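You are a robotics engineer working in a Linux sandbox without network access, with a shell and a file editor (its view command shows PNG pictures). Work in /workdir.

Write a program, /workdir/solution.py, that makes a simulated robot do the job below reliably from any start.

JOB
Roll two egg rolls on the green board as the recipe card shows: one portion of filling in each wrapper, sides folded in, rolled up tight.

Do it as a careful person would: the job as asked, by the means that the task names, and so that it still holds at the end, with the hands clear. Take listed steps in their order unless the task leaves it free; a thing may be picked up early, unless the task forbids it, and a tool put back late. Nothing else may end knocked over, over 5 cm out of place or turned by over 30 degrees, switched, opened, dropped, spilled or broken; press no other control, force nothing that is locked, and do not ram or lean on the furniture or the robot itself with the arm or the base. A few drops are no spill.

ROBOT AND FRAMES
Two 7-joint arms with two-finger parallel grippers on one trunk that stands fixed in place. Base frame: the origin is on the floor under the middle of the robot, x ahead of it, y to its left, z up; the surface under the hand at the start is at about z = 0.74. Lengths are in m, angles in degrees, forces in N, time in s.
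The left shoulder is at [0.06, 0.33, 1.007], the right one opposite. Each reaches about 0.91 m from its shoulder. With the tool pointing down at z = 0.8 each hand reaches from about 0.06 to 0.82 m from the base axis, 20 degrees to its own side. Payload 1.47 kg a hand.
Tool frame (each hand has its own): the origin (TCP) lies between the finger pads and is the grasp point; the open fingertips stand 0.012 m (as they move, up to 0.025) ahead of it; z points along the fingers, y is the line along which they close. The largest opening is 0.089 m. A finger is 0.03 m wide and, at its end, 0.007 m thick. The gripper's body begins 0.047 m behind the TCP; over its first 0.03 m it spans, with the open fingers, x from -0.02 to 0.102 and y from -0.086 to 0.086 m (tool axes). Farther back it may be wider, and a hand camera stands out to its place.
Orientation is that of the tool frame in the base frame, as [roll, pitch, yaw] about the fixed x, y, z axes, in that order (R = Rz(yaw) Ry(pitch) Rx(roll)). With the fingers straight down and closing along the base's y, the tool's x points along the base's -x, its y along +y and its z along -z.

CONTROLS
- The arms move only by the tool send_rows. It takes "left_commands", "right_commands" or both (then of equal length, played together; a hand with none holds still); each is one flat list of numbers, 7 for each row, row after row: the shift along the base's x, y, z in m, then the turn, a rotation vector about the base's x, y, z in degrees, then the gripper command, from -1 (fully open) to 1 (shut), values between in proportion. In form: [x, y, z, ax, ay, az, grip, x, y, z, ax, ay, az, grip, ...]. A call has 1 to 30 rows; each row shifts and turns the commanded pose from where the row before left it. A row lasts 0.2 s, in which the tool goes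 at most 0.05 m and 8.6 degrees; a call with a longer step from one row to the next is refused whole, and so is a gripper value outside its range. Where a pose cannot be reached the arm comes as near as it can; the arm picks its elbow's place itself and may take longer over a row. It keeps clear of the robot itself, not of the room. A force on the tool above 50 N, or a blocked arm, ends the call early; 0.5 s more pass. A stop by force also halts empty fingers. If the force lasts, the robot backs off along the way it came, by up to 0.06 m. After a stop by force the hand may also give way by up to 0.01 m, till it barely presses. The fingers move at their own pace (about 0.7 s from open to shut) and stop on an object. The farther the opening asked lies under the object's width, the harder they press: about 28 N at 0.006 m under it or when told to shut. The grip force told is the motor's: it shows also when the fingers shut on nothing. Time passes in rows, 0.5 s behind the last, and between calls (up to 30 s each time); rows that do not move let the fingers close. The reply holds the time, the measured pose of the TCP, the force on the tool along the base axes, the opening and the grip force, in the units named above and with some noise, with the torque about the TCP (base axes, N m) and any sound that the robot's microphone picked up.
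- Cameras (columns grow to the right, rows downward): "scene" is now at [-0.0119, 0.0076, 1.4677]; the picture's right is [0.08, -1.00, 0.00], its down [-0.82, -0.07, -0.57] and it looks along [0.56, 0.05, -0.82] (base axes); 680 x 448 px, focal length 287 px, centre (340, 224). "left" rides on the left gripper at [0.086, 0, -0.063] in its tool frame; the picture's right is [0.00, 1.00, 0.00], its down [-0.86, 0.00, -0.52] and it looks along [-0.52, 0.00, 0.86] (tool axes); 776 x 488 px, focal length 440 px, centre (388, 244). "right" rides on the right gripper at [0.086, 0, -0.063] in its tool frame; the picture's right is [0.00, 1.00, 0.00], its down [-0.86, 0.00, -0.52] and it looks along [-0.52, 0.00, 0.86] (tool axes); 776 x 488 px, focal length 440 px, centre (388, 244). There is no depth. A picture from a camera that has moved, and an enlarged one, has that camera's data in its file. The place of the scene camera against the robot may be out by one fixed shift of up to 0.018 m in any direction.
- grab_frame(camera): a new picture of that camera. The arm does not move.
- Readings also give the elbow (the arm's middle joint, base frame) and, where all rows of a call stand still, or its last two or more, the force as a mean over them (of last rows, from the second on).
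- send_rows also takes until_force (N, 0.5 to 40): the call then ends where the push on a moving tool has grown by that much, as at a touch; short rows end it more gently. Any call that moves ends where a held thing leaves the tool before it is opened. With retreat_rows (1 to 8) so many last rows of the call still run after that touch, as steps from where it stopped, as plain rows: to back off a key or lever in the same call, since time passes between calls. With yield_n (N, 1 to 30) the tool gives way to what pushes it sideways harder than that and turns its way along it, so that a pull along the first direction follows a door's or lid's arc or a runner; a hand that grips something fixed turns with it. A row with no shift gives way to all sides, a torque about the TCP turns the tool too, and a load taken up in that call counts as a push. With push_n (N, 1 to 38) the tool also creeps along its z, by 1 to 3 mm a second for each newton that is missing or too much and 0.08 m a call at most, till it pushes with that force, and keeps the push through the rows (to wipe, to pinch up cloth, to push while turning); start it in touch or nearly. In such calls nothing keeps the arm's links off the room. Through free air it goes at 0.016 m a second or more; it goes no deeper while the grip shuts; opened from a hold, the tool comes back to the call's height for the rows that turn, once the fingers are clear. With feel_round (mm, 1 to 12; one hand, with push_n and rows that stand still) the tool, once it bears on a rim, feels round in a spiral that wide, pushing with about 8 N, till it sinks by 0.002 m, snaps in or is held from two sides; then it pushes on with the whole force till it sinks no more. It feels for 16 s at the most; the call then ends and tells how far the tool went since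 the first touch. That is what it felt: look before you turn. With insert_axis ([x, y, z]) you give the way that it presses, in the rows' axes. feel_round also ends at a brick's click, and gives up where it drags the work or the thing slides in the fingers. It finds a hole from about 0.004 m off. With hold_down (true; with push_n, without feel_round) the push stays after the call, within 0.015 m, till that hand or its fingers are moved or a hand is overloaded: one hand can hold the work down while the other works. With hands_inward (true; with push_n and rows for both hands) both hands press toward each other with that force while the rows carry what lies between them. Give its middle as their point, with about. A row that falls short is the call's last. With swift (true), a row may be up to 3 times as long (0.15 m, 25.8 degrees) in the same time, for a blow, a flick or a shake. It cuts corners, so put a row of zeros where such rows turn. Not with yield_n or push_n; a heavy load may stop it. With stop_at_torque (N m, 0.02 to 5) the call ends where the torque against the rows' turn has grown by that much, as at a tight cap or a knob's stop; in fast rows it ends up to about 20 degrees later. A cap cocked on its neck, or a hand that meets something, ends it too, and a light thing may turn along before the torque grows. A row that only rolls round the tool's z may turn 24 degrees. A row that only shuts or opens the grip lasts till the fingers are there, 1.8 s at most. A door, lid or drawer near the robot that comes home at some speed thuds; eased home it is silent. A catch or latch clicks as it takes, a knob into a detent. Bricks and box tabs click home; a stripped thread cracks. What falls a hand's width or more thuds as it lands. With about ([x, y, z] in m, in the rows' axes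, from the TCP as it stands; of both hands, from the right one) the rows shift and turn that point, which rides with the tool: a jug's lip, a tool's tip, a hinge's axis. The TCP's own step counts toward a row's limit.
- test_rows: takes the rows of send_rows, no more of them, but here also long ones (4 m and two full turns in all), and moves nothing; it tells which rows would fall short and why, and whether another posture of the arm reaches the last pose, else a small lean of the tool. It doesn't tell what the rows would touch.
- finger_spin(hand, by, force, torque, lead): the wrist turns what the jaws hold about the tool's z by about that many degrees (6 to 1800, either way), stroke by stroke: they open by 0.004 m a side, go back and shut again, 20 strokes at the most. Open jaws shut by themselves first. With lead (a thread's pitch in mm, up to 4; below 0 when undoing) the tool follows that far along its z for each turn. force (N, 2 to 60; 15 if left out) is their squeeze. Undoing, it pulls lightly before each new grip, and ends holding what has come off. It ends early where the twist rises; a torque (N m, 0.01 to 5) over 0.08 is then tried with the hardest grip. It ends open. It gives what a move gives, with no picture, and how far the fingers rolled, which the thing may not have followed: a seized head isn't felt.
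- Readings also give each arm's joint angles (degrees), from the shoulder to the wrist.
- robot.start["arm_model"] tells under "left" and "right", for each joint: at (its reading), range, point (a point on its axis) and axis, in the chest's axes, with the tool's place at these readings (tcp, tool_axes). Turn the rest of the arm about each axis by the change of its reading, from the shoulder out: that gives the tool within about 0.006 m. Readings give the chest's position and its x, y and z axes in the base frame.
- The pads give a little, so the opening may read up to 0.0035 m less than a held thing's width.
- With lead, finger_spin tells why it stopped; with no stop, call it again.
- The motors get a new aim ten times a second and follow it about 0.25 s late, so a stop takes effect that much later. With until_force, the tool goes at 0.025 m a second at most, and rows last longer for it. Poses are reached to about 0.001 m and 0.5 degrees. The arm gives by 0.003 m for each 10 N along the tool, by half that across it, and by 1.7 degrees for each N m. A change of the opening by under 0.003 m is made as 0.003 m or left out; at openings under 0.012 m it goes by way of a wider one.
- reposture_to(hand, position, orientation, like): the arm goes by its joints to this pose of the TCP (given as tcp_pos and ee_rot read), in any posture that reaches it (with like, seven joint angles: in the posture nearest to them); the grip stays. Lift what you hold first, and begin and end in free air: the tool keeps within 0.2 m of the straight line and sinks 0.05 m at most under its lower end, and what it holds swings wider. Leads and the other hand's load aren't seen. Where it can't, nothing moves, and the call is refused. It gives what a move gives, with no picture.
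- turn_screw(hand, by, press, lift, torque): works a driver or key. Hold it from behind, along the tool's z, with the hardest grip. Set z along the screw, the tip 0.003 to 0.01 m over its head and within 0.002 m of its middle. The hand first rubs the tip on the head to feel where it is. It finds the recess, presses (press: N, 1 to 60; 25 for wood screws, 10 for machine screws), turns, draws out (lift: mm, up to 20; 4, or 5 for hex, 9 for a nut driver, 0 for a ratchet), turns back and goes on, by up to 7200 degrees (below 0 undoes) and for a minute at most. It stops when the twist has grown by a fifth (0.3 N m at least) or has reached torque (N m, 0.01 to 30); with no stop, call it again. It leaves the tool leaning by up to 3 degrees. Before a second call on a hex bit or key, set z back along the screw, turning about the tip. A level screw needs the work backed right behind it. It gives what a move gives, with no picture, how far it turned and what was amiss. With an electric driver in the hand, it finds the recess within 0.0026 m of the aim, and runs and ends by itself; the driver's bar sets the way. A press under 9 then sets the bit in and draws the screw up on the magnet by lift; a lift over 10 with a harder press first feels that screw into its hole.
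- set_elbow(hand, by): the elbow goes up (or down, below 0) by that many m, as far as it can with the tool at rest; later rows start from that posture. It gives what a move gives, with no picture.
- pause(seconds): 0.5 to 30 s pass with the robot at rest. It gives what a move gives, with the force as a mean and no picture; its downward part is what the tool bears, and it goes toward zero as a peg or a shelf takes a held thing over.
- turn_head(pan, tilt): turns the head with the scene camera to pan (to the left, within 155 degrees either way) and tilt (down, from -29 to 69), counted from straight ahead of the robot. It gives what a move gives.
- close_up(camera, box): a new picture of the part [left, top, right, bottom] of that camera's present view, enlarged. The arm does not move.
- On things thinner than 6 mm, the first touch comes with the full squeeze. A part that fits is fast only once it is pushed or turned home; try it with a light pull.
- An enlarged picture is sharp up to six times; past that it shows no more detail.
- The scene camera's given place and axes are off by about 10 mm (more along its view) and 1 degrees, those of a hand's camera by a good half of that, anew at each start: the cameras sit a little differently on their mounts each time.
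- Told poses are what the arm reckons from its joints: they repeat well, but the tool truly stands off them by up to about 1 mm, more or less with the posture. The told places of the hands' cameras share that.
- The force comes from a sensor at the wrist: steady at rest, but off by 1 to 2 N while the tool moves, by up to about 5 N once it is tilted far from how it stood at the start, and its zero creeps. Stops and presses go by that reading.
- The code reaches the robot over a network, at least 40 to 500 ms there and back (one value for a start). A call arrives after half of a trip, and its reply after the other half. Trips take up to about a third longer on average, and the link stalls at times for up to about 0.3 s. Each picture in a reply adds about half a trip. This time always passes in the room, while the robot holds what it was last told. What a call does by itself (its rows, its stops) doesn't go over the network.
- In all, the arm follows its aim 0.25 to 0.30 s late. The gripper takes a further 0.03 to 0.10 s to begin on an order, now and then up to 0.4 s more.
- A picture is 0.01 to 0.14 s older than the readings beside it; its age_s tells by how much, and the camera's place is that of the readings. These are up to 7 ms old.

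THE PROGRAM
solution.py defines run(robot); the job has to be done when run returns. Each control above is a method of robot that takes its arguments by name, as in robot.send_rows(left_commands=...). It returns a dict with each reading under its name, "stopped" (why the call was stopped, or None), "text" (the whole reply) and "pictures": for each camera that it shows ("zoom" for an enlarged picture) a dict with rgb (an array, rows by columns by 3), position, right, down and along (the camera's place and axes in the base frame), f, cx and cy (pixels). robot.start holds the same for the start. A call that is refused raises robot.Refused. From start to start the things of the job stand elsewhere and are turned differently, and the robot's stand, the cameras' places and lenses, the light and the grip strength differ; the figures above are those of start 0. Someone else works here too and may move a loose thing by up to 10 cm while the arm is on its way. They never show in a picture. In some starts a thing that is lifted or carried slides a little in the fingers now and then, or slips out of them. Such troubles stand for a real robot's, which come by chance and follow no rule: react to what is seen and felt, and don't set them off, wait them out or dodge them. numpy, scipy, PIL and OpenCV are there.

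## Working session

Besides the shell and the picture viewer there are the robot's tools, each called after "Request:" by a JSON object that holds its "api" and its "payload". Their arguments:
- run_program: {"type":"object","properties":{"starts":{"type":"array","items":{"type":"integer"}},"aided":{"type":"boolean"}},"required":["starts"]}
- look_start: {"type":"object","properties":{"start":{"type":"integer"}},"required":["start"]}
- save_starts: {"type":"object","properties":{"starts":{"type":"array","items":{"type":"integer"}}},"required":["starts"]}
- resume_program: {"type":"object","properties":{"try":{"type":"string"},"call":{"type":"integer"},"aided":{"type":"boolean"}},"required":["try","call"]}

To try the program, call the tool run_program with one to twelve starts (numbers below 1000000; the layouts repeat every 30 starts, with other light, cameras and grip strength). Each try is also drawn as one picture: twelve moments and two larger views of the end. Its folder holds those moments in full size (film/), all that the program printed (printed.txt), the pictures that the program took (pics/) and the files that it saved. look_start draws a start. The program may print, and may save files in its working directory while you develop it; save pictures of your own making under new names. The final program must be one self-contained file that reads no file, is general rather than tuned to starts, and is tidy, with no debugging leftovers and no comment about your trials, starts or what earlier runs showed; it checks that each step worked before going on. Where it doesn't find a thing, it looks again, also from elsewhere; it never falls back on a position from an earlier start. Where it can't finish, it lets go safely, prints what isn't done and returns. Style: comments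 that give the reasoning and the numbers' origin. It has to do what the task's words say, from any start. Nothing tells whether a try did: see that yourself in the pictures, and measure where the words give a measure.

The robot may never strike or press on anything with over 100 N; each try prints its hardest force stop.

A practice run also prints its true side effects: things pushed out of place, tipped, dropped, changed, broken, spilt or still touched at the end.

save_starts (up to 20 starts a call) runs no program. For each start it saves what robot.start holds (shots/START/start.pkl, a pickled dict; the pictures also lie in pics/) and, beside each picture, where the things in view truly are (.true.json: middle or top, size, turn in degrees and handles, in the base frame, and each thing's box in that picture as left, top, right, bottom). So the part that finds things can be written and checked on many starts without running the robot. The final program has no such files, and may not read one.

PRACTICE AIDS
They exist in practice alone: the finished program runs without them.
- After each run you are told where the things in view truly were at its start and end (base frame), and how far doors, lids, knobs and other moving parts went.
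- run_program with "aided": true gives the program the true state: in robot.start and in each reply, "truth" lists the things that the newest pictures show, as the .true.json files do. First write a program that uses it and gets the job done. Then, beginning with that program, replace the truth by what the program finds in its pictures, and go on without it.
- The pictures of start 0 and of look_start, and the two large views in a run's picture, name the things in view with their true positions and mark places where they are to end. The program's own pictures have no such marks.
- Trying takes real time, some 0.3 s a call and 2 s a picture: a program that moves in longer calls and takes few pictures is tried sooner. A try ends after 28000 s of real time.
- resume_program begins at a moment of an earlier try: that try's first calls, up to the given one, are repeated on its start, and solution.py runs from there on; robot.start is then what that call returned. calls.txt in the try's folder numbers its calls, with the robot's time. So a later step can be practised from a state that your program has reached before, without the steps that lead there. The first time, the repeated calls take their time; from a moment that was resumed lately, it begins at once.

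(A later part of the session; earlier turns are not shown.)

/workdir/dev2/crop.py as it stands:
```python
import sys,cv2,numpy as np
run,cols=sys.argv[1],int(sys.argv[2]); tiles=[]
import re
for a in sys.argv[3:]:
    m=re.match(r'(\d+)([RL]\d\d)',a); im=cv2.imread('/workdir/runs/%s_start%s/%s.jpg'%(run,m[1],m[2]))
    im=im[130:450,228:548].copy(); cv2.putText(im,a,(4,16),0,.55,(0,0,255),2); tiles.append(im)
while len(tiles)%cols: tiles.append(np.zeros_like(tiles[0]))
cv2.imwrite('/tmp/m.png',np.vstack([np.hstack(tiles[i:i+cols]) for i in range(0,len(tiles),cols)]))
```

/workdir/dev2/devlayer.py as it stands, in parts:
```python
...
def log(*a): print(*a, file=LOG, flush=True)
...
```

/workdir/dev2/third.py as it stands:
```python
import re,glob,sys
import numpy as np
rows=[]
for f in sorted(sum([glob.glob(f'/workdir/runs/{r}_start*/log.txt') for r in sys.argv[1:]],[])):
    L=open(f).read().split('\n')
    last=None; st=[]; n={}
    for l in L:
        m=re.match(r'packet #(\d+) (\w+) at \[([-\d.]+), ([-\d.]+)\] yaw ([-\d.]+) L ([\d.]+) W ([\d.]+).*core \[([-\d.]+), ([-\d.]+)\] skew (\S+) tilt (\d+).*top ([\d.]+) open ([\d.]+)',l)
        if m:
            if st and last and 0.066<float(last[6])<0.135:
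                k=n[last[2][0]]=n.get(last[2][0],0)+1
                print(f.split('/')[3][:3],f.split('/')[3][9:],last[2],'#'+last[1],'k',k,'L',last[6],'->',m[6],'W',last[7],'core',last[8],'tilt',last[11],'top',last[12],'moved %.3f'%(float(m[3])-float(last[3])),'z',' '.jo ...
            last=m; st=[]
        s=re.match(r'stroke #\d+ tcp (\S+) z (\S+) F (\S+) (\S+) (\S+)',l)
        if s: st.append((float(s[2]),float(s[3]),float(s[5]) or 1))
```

```bash
cd /workdir; awk '/== L/,0' runs/106_start272/log.txt | grep -v '^   \.' | grep -v '^free' | cut -c1-230
```

```text
== L
sheet #174 miss 0.0005 z 0.7520 err [0.0007, 0.0007]
placed #174 err [-0.0004, -0.0005] yawerr -0.9 tilt 0 off [0.0005, -0.001] skew 0.0
pinch #179 w 0.0028 g 23.3
pinch #189 w 0.0028 g 23.4
packet #194 L01 at [-0.115, 0.123] yaw 1.4 L 0.221 W 0.105 tail 0.000 pink [0.023, 0.046] n697 | core [0.034, -0.0] skew -1 tilt 0 | far [0.219, -0.001] top 0.049 open 0.51 ears [[-0.015, 0.016, 0.049], [-0.016, -0.019, 0.049]]
lane #205 left near [-0.134, 0.013] turn 30 strain 0.000
packet #215 L02 at [-0.129, 0.018] yaw 30.5 L 0.212 W 0.104 tail -0.001 pink [0.013, 0.036] n883 | core [0.026, -0.001] skew -2 tilt 0 | far [0.213, -0.001] top 0.051 open 0.52 ears [[-0.012, 0.017, 0.051], [-0.013, -0.019, 0.051]
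bare #215 right=0.017 left=0.016
tuck #220 height=0.002777115570195554 force=[-0.1 -0.7  5.7]
packet #223 L03 at [-0.128, 0.017] yaw 30.8 L 0.210 W 0.106 tail 0.001 pink [0.015, 0.039] n923 | core [0.028, -0.0] skew 0 tilt 6 | far [0.21, 0.0] top 0.037 open 0.51 ears [[-0.025, 0.028, 0.033], [-0.025, -0.027, 0.037]]
stroke #228 tcp -0.020 z 0.0244 F -3.2 1.3 10.8 contact -0.005 (0.016) side 0.006
stroke #229 tcp 0.021 z 0.0254 F -0.4 0.3 10.6 contact 0.023 (0.002) side 0.002
stroke #230 tcp 0.061 z 0.0226 F -1.6 1.3 13.5 contact 0.043 (-0.018) side 0.020
stroke #231 tcp 0.098 z 0.0148 F -3.9 0.3 14.0 contact 0.052 (-0.046) side 0.017
stroke #232 tcp 0.111 z 0.0167 F -1.9 1.0 14.5 contact 0.065 (-0.046) side 0.008
packet #236 L04 at [-0.082, 0.039] yaw 30.8 L 0.162 W 0.133 tail 0.005 | core [0.036, 0.003] skew 4 tilt 142 | far [0.164, 0.005] top 0.035 open 0.41 ears [[0.024, 0.05, 0.013], [0.011, -0.068, 0.004]]
seam #236 seam=0.162
stroke #241 tcp -0.017 z 0.0247 F -1.9 -0.3 4.1 contact -0.012 (0.004) side 0.025
stroke #242 tcp 0.020 z 0.0137 F -6.9 0.4 11.8 contact -0.077 (-0.097) side 0.000
abort #242 done=8 sliding=True
stroke #242 tcp 0.020 z 0.0137 F -6.9 0.4 11.8 contact -0.077 (-0.097) side 0.000
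packet #246 L05 at [-0.055, 0.055] yaw 25.1 L 0.164 W 0.138 tail 0.007 pink [0.042, 0.06] n1815 | core [0.049, 0.002] skew 5 tilt 178 | far [0.166, 0.008] top 0.031 open 0.42 ears [[0.014, 0.054, 0.005], [-0.005, -0.072, 0.001]]
seam #246 seam=0.164
lane #246 left near [-0.091, 0.036] turn 27 strain 0.000
packet #257 L06 at [-0.089, 0.037] yaw 27.9 L 0.164 W 0.139 tail 0.006 pink [0.041, 0.06] n1895 | core [0.049, 0.002] skew 4 tilt 177 | far [0.165, 0.007] top 0.031 open 0.42 ears [[0.013, 0.053, 0.005], [-0.008, -0.073, 0.001]]
stroke #262 tcp -0.014 z 0.0252 F 1.6 0.7 10.7 contact -0.002 (0.012) side 0.016
stroke #263 tcp 0.024 z 0.0261 F -1.3 2.0 12.2 contact 0.018 (-0.006) side 0.004
stroke #264 tcp 0.063 z 0.0185 F 0.9 0.6 4.4 contact 0.040 (-0.023) side -0.017
stroke #265 tcp 0.100 z 0.0131 F -4.9 -0.1 12.8 contact 0.043 (-0.057) side 0.016
abort #265 done=24 sliding=True
stroke #265 tcp 0.100 z 0.0131 F -4.9 -0.1 12.8 contact 0.043 (-0.057) side 0.016
packet #269 L07 at [-0.036, 0.07] yaw 23.2 L 0.120 W 0.126 tail 0.003 | core [0.051, -0.001] skew 8 tilt 2 | far [0.119, 0.002] top 0.042 open 0.3 ears [[-0.014, 0.046, 0.005], [0.01, -0.06, 0.001]]
seam #269 seam=0.12
stroke #273 tcp -0.019 z 0.0217 F 0.2 -0.3 1.4 contact -0.072 (-0.053) side 0.007
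packet #276 L08 at [-0.036, 0.07] yaw 23.2 L 0.120 W 0.124 tail 0.002 | core [0.051, -0.002] skew 8 tilt 2 | far [0.12, 0.002] top 0.042 open 0.3 ears [[-0.014, 0.046, 0.006], [0.01, -0.06, 0.001]]
seam #276 seam=0.12
stroke #280 tcp -0.019 z 0.0213 F -0.0 0.2 0.8 contact -0.033 (-0.014) side 0.017
packet #283 L09 at [-0.036, 0.07] yaw 23.2 L 0.121 W 0.123 tail 0.003 | core [0.051, -0.001] skew 8 tilt 2 | far [0.12, 0.002] top 0.042 open 0.3 ears [[-0.013, 0.046, 0.006], [0.01, -0.06, 0.001]]
seam #283 seam=0.121
stroke #287 tcp -0.019 z 0.0216 F -0.7 0.4 1.9 contact -0.020 (-0.001) side 0.030
packet #290 L10 at [-0.037, 0.07] yaw 23.2 L 0.121 W 0.121 tail 0.002 | core [0.051, -0.002] skew 6 tilt 1 | far [0.12, 0.002] top 0.041 open 0.31 ears [[-0.012, 0.046, 0.006], [0.014, -0.059, 0.001]]
seam #290 seam=0.121
stroke #294 tcp -0.019 z 0.0229 F -0.4 0.1 1.0 contact 0.028 (0.047) side 0.025
packet #297 L11 at [-0.037, 0.07] yaw 23.2 L 0.122 W 0.120 tail 0.002 | core [0.051, -0.002] skew 6 tilt 1 | far [0.121, 0.001] top 0.041 open 0.31 ears [[-0.013, 0.044, 0.005], [0.015, -0.06, 0.001]]
seam #297 seam=0.122
stroke #301 tcp -0.019 z 0.0219 F -0.3 0.0 1.5 contact -0.013 (0.006) side 0.027
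packet #304 L12 at [-0.038, 0.071] yaw 23.2 L 0.122 W 0.120 tail 0.001 | core [0.051, -0.002] skew 5 tilt 1 | far [0.121, 0.001] top 0.041 open 0.31 ears [[-0.013, 0.044, 0.005], [0.015, -0.059, 0.001]]
seam #304 seam=0.122
stroke #308 tcp -0.019 z 0.0220 F -0.9 0.0 1.6 contact 0.004 (0.022) side 0.026
packet #311 L13 at [-0.038, 0.071] yaw 23.2 L 0.122 W 0.120 tail 0.001 | core [0.051, -0.002] skew 5 tilt 1 | far [0.12, 0.001] top 0.041 open 0.31 ears [[-0.013, 0.044, 0.005], [0.016, -0.059, 0.001]]
seam #311 seam=0.122
stroke #315 tcp -0.019 z 0.0221 F -0.8 0.2 1.5 contact 0.013 (0.032) side 0.032
packet #318 L14 at [-0.038, 0.071] yaw 23.2 L 0.122 W 0.120 tail 0.001 | core [0.051, -0.002] skew 5 tilt 0 | far [0.12, 0.001] top 0.040 open 0.31 ears [[-0.013, 0.044, 0.005], [0.016, -0.06, 0.001]]
seam #318 seam=0.122
stroke #322 tcp -0.019 z 0.0221 F -0.6 -0.2 1.4 contact 0.005 (0.024) side 0.030
packet #325 L15 at [-0.037, 0.071] yaw 23.2 L 0.122 W 0.120 tail 0.002 | core [0.051, -0.002] skew 5 tilt 1 | far [0.12, 0.001] top 0.040 open 0.31 ears [[-0.013, 0.044, 0.005], [0.016, -0.06, 0.001]]
seam #325 seam=0.122
stroke #329 tcp -0.019 z 0.0221 F -0.9 0.0 2.3 contact -0.025 (-0.006) side 0.023
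packet #332 L16 at [-0.037, 0.07] yaw 23.2 L 0.121 W 0.120 tail 0.002 | core [0.051, -0.002] skew 5 tilt 1 | far [0.12, 0.002] top 0.040 open 0.31 ears [[-0.013, 0.044, 0.005], [0.016, -0.06, 0.001]]
seam #332 seam=0.121
stroke #336 tcp -0.018 z 0.0229 F -0.4 -0.1 1.5 contact -0.006 (0.012) side 0.025
packet #339 L17 at [-0.037, 0.071] yaw 23.2 L 0.121 W 0.120 tail 0.002 | core [0.051, -0.002] skew 5 tilt 1 | far [0.12, 0.002] top 0.040 open 0.31 ears [[-0.013, 0.044, 0.005], [0.016, -0.059, 0.001]]
seam #339 seam=0.121
stroke #344 tcp -0.018 z 0.0209 F -2.4 1.8 11.3 contact -0.058 (-0.040) side 0.018
stroke #345 tcp 0.018 z 0.0173 F -6.1 -0.5 10.5 contact -0.059 (-0.078) side 0.018
abort #345 done=4 sliding=True
stroke #345 tcp 0.018 z 0.0173 F -6.1 -0.5 10.5 contact -0.059 (-0.078) side 0.018
moved #349 old=[0.56690043 0.21583732 0.752     ] count=6344
moved #353 new=[0.58703848 0.21837846 0.752     ]
packet #353 L18 at [-0.028, 0.083] yaw 20.3 L 0.124 W 0.118 tail -0.003 | far [0.122, -0.005] top 0.041 open 0.3
seam #353 seam=0.124
packet #357 L19 at [0.063, -0.174] yaw -9.4 L 0.055 W 0.126 tail -0.000 | core [0.03, -0.006] skew 0 tilt 158 | far [0.028, 0.008] top 0.038 open 0.14 ears [[0.014, 0.03, 0.009], [0.016, -0.03, 0.013]]
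```

```bash
cd /workdir; awk '/== L/,0' runs/106_start249/log.txt | grep -v '^   \.' | grep -v '^free' | cut -c1-230; python3 dev2/third.py 106 | cut -c1-190
```

```text
== L
sheet #167 miss 0.0004 z 0.7520 err [0.0006, 0.0008]
placed #167 err [-0.0005, 0.0] yawerr -1.5 tilt 0 off [-0.0003, -0.0025] skew 1.8
pinch #172 w 0.0031 g 17.2
pinch #182 w 0.0029 g 24.8
packet #187 L01 at [-0.1, 0.127] yaw -8.2 L 0.206 W 0.106 tail -0.000 pink [0.007, 0.031] n775 | core [0.017, -0.0] skew 0 tilt 0 | far [0.206, -0.0] top 0.052 open 0.52 ears [[-0.013, 0.017, 0.049], [-0.012, -0.021, 0.052]]
lane #197 right near [-0.137, -0.058] turn 27 strain 0.000
packet #208 L02 at [-0.135, -0.051] yaw 17.5 L 0.211 W 0.104 tail 0.000 pink [0.011, 0.036] n1132 | core [0.024, -0.001] skew -0 tilt 0 | far [0.213, -0.002] top 0.053 open 0.52 ears [[-0.009, 0.021, 0.053], [-0.009, -0.02, 0.053]
bare #208 right=0.019 left=0.02
tuck #213 height=0.0024441123353975414 force=[-1.3 -1.3  8.6]
packet #217 L03 at [-0.133, -0.051] yaw 18.8 L 0.210 W 0.105 tail 0.000 pink [0.013, 0.038] n1008 | core [0.026, -0.0] skew -1 tilt 2 | far [0.212, -0.002] top 0.038 open 0.52 ears [[-0.025, 0.027, 0.031], [-0.022, -0.028, 0.038]]
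stroke #222 tcp -0.018 z 0.0251 F -3.4 -2.8 11.9 contact -0.011 (0.008) side -0.010
stroke #223 tcp 0.021 z 0.0258 F -1.6 -0.7 11.7 contact 0.012 (-0.010) side -0.018
stroke #224 tcp 0.062 z 0.0195 F 0.8 1.0 6.6 contact 0.033 (-0.029) side -0.026
stroke #225 tcp 0.101 z 0.0164 F -1.4 0.2 12.9 contact 0.043 (-0.057) side 0.007
stroke #226 tcp 0.112 z 0.0155 F -0.6 1.6 12.3 contact 0.051 (-0.061) side 0.002
packet #230 L04 at [-0.091, -0.029] yaw 16.5 L 0.165 W 0.132 tail 0.004 pink [0.037, 0.048] n805 | core [0.032, 0.001] skew 6 tilt 159 | far [0.167, 0.004] top 0.036 open 0.42 ears [[0.024, 0.054, 0.014], [0.022, -0.055, 0.008]]
seam #230 seam=0.165
stroke #235 tcp -0.014 z 0.0292 F 0.5 0.0 8.2 contact 0.001 (0.015) side -0.011
stroke #236 tcp 0.025 z 0.0277 F -0.8 2.0 11.6 contact 0.018 (-0.007) side -0.007
stroke #237 tcp 0.063 z 0.0202 F 0.8 2.6 9.9 contact 0.042 (-0.022) side -0.007
stroke #238 tcp 0.100 z 0.0171 F -5.6 0.4 13.2 contact 0.059 (-0.041) side 0.001
abort #238 done=24 sliding=True
stroke #238 tcp 0.100 z 0.0171 F -5.6 0.4 13.2 contact 0.059 (-0.041) side 0.001
packet #242 L05 at [-0.034, -0.003] yaw 16.5 L 0.124 W 0.119 tail 0.001 pink [0.007, 0.029] n432 | core [0.031, -0.002] skew 5 tilt 31 | far [0.126, -0.001] top 0.041 open 0.31 ears [[-0.018, 0.059, 0.001], [-0.009, -0.06, 0.004]]
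seam #242 seam=0.124
lane #242 right near [-0.056, -0.015] turn 21 strain 0.000
packet #255 L06 at [-0.055, -0.014] yaw 12.7 L 0.125 W 0.118 tail -0.000 | core [0.03, -0.002] skew 5 tilt 33 | far [0.126, -0.002] top 0.042 open 0.32 ears [[-0.016, 0.059, 0.001], [-0.009, -0.06, 0.004]]
stroke #260 tcp -0.018 z 0.0275 F -1.7 -0.9 8.1 contact -0.005 (0.012) side 0.019
stroke #261 tcp 0.021 z 0.0294 F -4.1 0.4 14.3 contact 0.024 (0.003) side -0.004
stroke #262 tcp 0.062 z 0.0306 F 1.3 4.2 13.5 contact 0.050 (-0.012) side -0.010
stroke #263 tcp 0.099 z 0.0181 F -2.5 0.0 7.3 contact 0.053 (-0.046) side 0.007
stroke #264 tcp 0.118 z 0.0171 F -5.0 -0.3 12.1 contact 0.074 (-0.044) side 0.008
packet #268 L07 at [0.005, 0.008] yaw 11.1 L 0.077 W 0.144 tail -0.001 | core [0.027, 0.001] skew 7 tilt 149 | far [0.078, -0.005] top 0.040 open 0.2 ears [[-0.01, 0.058, 0.037], [0.004, -0.07, 0.031]]
seam #268 seam=0.077
stroke #273 tcp -0.017 z 0.0290 F -0.3 -1.1 11.5 contact -0.007 (0.010) side 0.020
stroke #274 tcp 0.062 z 0.0315 F 3.1 4.8 20.5 contact 0.049 (-0.013) side -0.009
stroke #275 tcp 0.096 z 0.0183 F -1.3 0.7 13.1 contact 0.051 (-0.045) side -0.002
packet #279 L08 at [0.058, 0.022] yaw 11.1 L 0.060 W 0.133 tail -0.000 | core [0.031, 0.005] skew -1 tilt 22 | far [0.018, -0.005] top 0.038 open 0.16 ears [[0.0, 0.059, 0.001], [-0.004, -0.076, 0.01]]
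seam #279 seam=0.023
packet #281 L09 at [0.056, -0.166] yaw -8.3 L 0.050 W 0.126 tail 0.000 | core [0.026, 0.0] skew -2 tilt 175 | far [0.047, 0.001] top 0.043 open 0.13 ears [[0.014, 0.02, 0.029], [0.016, -0.044, 0.023]]
106 182 R05 #143 k 1 L 0.093 -> 0.054 W 0.121 core 0.022 tilt 1 top 0.036 moved 0.067 z 31 31 23 mu 0.12 -0.14 0.14 N 18 
106 182 L05 #233 k 1 L 0.095 -> 0.053 W 0.119 core 0.023 tilt 6 top 0.036 moved 0.056 z 31 30 25 mu 0.17 -0.04 0.16 N 17 
106 223 R05 #161 k 1 L 0.090 -> 0.054 W 0.122 core 0.023 tilt 3 top 0.035 moved 0.064 z 31 34 22 mu 0.05 0.06 0.20 N 15 
106 223 L06 #266 k 1 L 0.097 -> 0.056 W 0.121 core 0.027 tilt 31 top 0.040 moved 0.059 z 33 32 27 24 26 mu 0.22 -0.24 0.12 0.27 0.12 N 12 
106 246 R05 #145 k 1 L 0.100 -> 0.051 W 0.123 core 0.024 tilt 5 top 0.039 moved 0.062 z 32 32 29 23 24 mu 0.23 0.08 0.02 0.23 0.23 N 12 
106 246 L05 #239 k 1 L 0.093 -> 0.060 W 0.122 core 0.023 tilt 6 top 0.037 moved 0.069 z 32 31 19 mu -0.03 -0.16 0.18 N 17 
106 249 R05 #151 k 1 L 0.095 -> 0.052 W 0.124 core 0.023 tilt 16 top 0.038 moved 0.065 z 33 29 24 mu 0.03 -0.03 0.30 N 16 
106 249 L06 #255 k 1 L 0.125 -> 0.077 W 0.118 core 0.03 tilt 33 top 0.042 moved 0.060 z 28 29 31 18 17 mu 0.21 0.29 -0.10 0.34 0.41 N 12 
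106 249 L07 #268 k 2 L 0.077 -> 0.060 W 0.144 core 0.027 tilt 149 top 0.040 moved 0.053 z 29 32 18 mu 0.03 -0.15 0.10 N 13 
106 271 R05 #148 k 1 L 0.089 -> 0.054 W 0.124 core 0.022 tilt 18 top 0.036 moved 0.069 z 33 29 24 mu 0.01 -0.05 0.10 N 16 
106 271 L05 #238 k 1 L 0.089 -> 0.051 W 0.132 core 0.025 tilt 36 top 0.039 moved 0.051 z 34 29 24 mu 0.27 0.05 -0.12 N 18 
106 272 R05 #159 k 1 L 0.094 -> 0.056 W 0.118 core 0.024 tilt 0 top 0.039 moved 0.070 z 30 29 23 mu 0.18 0.03 0.20 N 20 
106 272 L07 #269 k 1 L 0.120 -> 0.120 W 0.126 core 0.051 tilt 2 top 0.042 moved 0.000 z 22 mu -0.14 N 1 STALL
106 272 L08 #276 k 2 L 0.120 -> 0.121 W 0.124 core 0.051 tilt 2 top 0.042 moved 0.000 z 21 mu 0.00 N 1 STALL
106 272 L09 #283 k 3 L 0.121 -> 0.121 W 0.123 core 0.051 tilt 2 top 0.042 moved -0.001 z 22 mu 0.37 N 2 STALL
106 272 L10 #290 k 4 L 0.121 -> 0.122 W 0.121 core 0.051 tilt 1 top 0.041 moved 0.000 z 23 mu 0.40 N 1 STALL
106 272 L11 #297 k 5 L 0.122 -> 0.122 W 0.120 core 0.051 tilt 1 top 0.041 moved -0.001 z 22 mu 0.20 N 2 STALL
106 272 L12 #304 k 6 L 0.122 -> 0.122 W 0.120 core 0.051 tilt 1 top 0.041 moved 0.000 z 22 mu 0.56 N 2 STALL
106 272 L13 #311 k 7 L 0.122 -> 0.122 W 0.120 core 0.051 tilt 1 top 0.041 moved 0.000 z 22 mu 0.53 N 2 STALL
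106 272 L14 #318 k 8 L 0.122 -> 0.122 W 0.120 core 0.051 tilt 0 top 0.040 moved 0.001 z 22 mu 0.43 N 1 STALL
106 272 L15 #325 k 9 L 0.122 -> 0.121 W 0.120 core 0.051 tilt 1 top 0.040 moved 0.000 z 22 mu 0.39 N 2 STALL
106 272 L16 #332 k 10 L 0.121 -> 0.121 W 0.120 core 0.051 tilt 1 top 0.040 moved 0.000 z 23 mu 0.27 N 2 STALL
106 272 L17 #339 k 11 L 0.121 -> 0.055 W 0.120 core 0.051 tilt 1 top 0.040 moved 0.100 z 21 17 17 mu 0.21 0.58 0.58 N 10 
106 273 R05 #150 k 1 L 0.094 -> 0.054 W 0.120 core 0.022 tilt 7 top 0.037 moved 0.065 z 32 30 25 mu 0.16 -0.14 0.16 N 17 
106 273 L05 #240 k 1 L 0.098 -> 0.056 W 0.124 core 0.022 tilt 31 top 0.039 moved 0.059 z 33 32 26 25 26 mu 0.15 -0.23 0.10 0.25 0.17 N 10 
106 274 R05 #142 k 1 L 0.096 -> 0.050 W 0.121 core 0.023 tilt 26 top 0.038 moved 0.057 z 33 27 26 mu 0.11 0.08 -0.04 N 14 
106 274 L05 #253 k 1 L 0.090 -> 0.086 W 0.120 core 0.023 tilt 4 top 0.035 moved 0.036 z 31 29 29 mu 0.11 0.38 0.38 N 20 STALL
106 274 L07 #274 k 2 L 0.086 -> 0.054 W 0.120 core 0.023 tilt 6 top 0.037 moved 0.065 z 31 33 20 mu 0.05 -0.05 0.14 N 16 
106 275 R05 #142 k 1 L 0.092 -> 0.056 W 0.118 core 0.022 tilt 1 top 0.037 moved 0.070 z 32 31 23 mu 0.13 -0.15 0.21 N 18 
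106 275 L05 #232 k 1 L 0.094 -> 0.053 W 0.118 core 0.023 tilt 11 top 0.037 moved 0.057 z 32 30 24 mu 0.13 -0.05 0.11 N 18 
106 276 R05 #157 k 1 L 0.091 -> 0.055 W 0.122 core 0.023 tilt 2 top 0.036 moved 0.070 z 32 33 20 mu 0.13 -0.20 0.13 N 16 
106 276 L05 #249 k 1 L 0.092 -> 0.052 W 0.120 core 0.026 tilt 15 top 0.037 moved 0.057 z 32 29 25 mu 0.14 0.06 -0.09 N 12 
106 277 R05 #130 k 1 L 0.093 -> 0.056 W 0.119 core 0.022 tilt 6 top 0.035 moved 0.071 z 32 30 23 mu 0.14 -0.06 0.20 N 18 
106 277 L05 #221 k 1 L 0.094 -> 0.047 W 0.118 core 0.022 tilt 22 top 0.038 moved 0.063 z 34 30 26 mu -0.06 0.33 0.29 N 11 
```

```bash
cd /workdir/dev2; python3 crop.py 106 4 272L03 272L04 272L05 272L07 249L03 249L04 249L05 249L08 275L03 275L04 272L12 272L18
```

```text
Traceback (most recent call last):
  File "/workdir/dev2/crop.py", line 8, in <module>
    cv2.imwrite('/tmp/m.png',np.vstack([np.hstack(tiles[i:i+cols]) for i in range(0,len(tiles),cols)]))
                                        ~~~~~~~~~^^^^^^^^^^^^^^^^^
ValueError: all the input array dimensions except for the concatenation axis must match exactly, but along dimension 0, the array at index 0 has size 320 and the array at index 3 has size 318
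```

View /tmp/m.png

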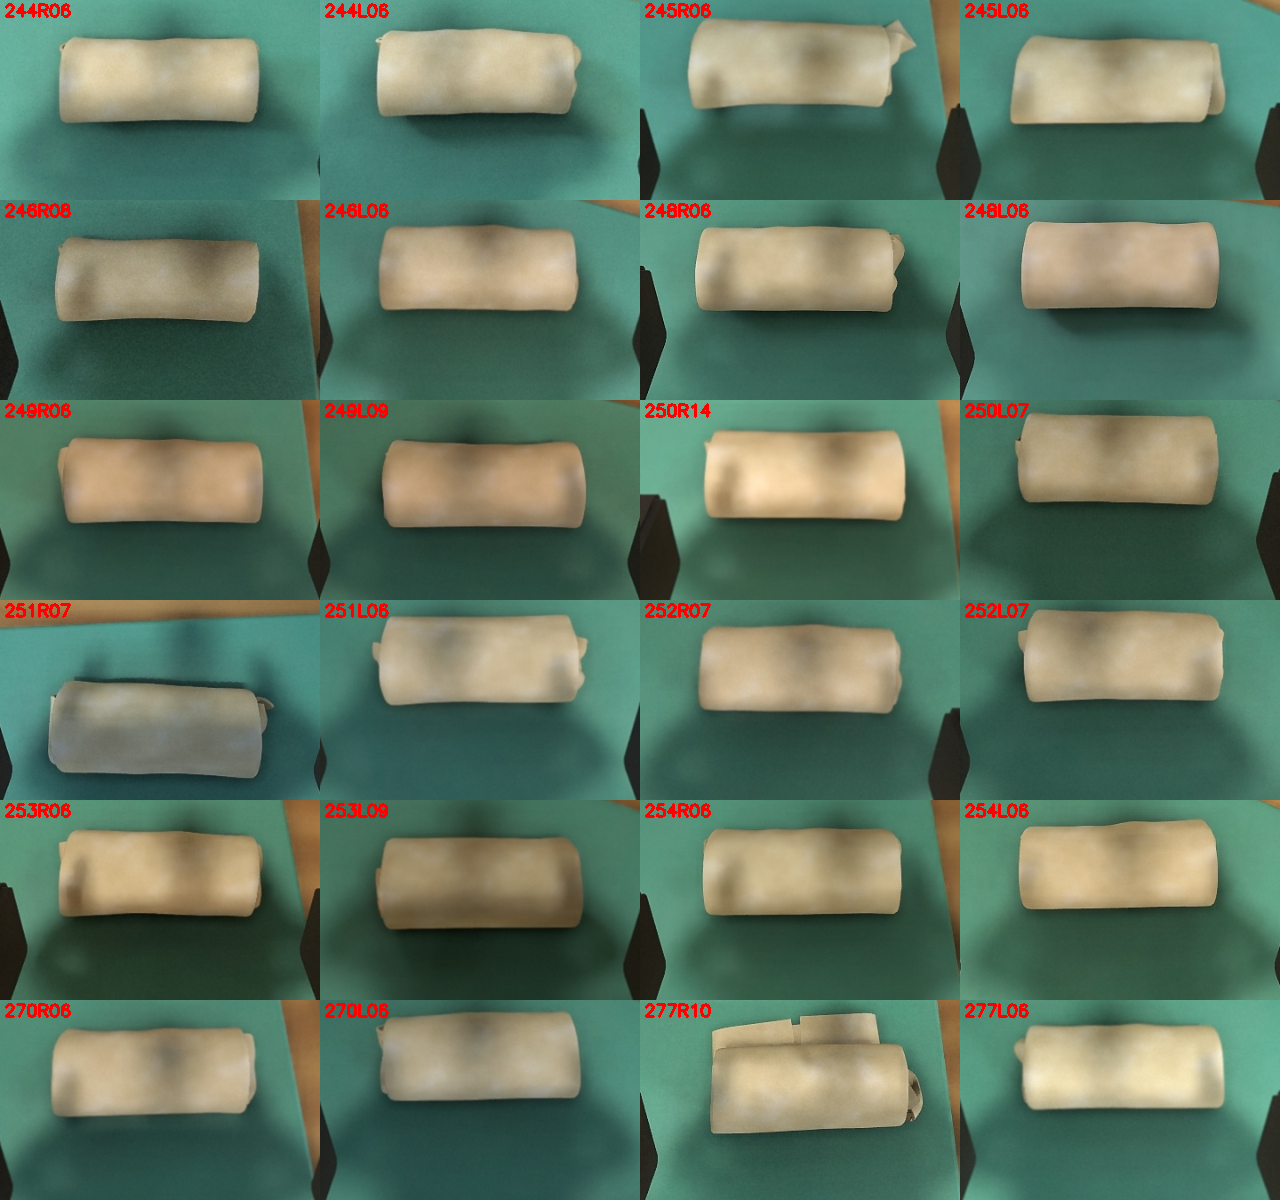

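```bash
cd /workdir; sed -n 24,30p runs/106_start250/calls.txt | cut -c1-600; echo; grep -m8 ' U ' runs/099_start250/log.txt | cut -c1-160; python3 - <<'E'
import re,glob
# grasp descents: U calls with w about 0.048
for f in sorted(glob.glob('runs/106_start*/log.txt')+glob.glob('runs/099_start*/log.txt')+glob.glob('runs/08[89]_start*/log.txt')):
    out=[]
    for l in open(f):
        m=re.match(r'   \.(\d+) t=\S+ (\w) n=(\d+) U p=\[(\S+), (\S+), (\S+)\] F=\[(\S+), (\S+), (\S+)\] w=(\S+) g=\S+ (.*)',l)
        if m and 0.046<float(m[10])<0.05 and 'stopped' in m[11]:
            out.append('%s z%.3f F%s'%(m[2],float(m[6]),m[9]))
    if out: print(f.split('/')[1],len(out),out[:8])
E
```

```text
24 53.6 s send_rows
25 54.4 s send_rows
26 55.2 s send_rows
27 56.5 s send_rows
28 60.7 s send_rows
29 63.3 s send_rows
30 63.4 s grab_frame

   .24 t=54.8 r n=17 U p=[0.4531, -0.2631, 0.771] F=[0.3, -0.1, 0.0] w=0.0483 g=0.1  
   .35 t=75.1 r n=16 U p=[0.3175, 0.2776, 0.7822] F=[-0.1, -0.1, -0.1] w=0.0252 g=1.4  
   .49 t=104.0 r n=17 U p=[0.5244, -0.2556, 0.7725] F=[-0.3, -0.2, 0.0] w=0.0481 g=0.1  
   .54 t=115.9 r n=16 U p=[0.2989, 0.0296, 0.7814] F=[0.0, 0.1, -0.4] w=0.0273 g=0.5  
   .61 t=132.1 l n=7 U p=[0.3308, -0.0765, 0.7773] F=[-0.1, -0.1, 0.0] w=0.0344 g=0.0 stopped in row 6 (left hand): the force on the tool changed  
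   .71 t=147.9 l n=7 U p=[0.3483, 0.1293, 0.7775] F=[-0.1, -0.1, 1.0] w=0.0336 g=0.0 stopped in row 6 (left hand): the force on the tool changed  
   .81 t=164.6 l n=11 U p=[0.456, 0.0159, 0.7701] F=[-0.3, -0.2, 0.7] w=0.0848 g=0.2 stopped in row 10 (left hand): the force on the tool changed 
   .85 t=171.7 l n=11 U p=[0.4144, 0.0197, 0.7697] F=[-0.3, 0.3, 1.6] w=0.0848 g=0.2 stopped in row 10 (left hand): the force on the tool changed 
106_start250 24 ['r z0.791 F0.3', 'r z0.782 F0.1', 'r z0.781 F0.6', 'r z0.785 F0.1', 'r z0.781 F0.2', 'r z0.781 F0.3', 'r z0.781 F0.5', 'r z0.781 F0.5']
```

```bash
cd /workdir/dev2; cat crop.py; python3 crop.py 106 4 272L03 272L04 272L05 272L07 249L03 249L04 249L05 249L08 275L03 275L04 272L12 249L07; ls ../runs/106_start250/pics | head -20; ls ../runs/099_start250/pics | head -20
```

```text
import sys,cv2,numpy as np
run,cols=sys.argv[1],int(sys.argv[2]); tiles=[]
import re
for a in sys.argv[3:]:
    m=re.match(r'(\d+)([RL]\d\d)',a); im=cv2.imread('/workdir/runs/%s_start%s/%s.jpg'%(run,m[1],m[2]))
    im=im[130:450,228:548].copy(); cv2.putText(im,a,(4,16),0,.55,(0,0,255),2); tiles.append(im)
while len(tiles)%cols: tiles.append(np.zeros_like(tiles[0]))
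cv2.imwrite('/tmp/m.png',np.vstack([np.hstack(tiles[i:i+cols]) for i in range(0,len(tiles),cols)]))
000_left.json
000_left.png
000_right.json
000_right.png
000_scene.json
000_scene.png
005_scene.json
005_scene.png
007_left.json
007_left.png
010_left.json
010_left.png
012_left.json
012_left.png
016_right.json
016_right.png
019_right.json
019_right.png
021_right.json
021_right.png
000_left.json
000_left.png
000_right.json
000_right.png
000_scene.json
000_scene.png
005_scene.json
005_scene.png
007_left.json
007_left.png
010_left.json
010_left.png
012_left.json
012_left.png
016_right.json
016_right.png
019_right.json
019_right.png
021_right.json
021_right.png
```

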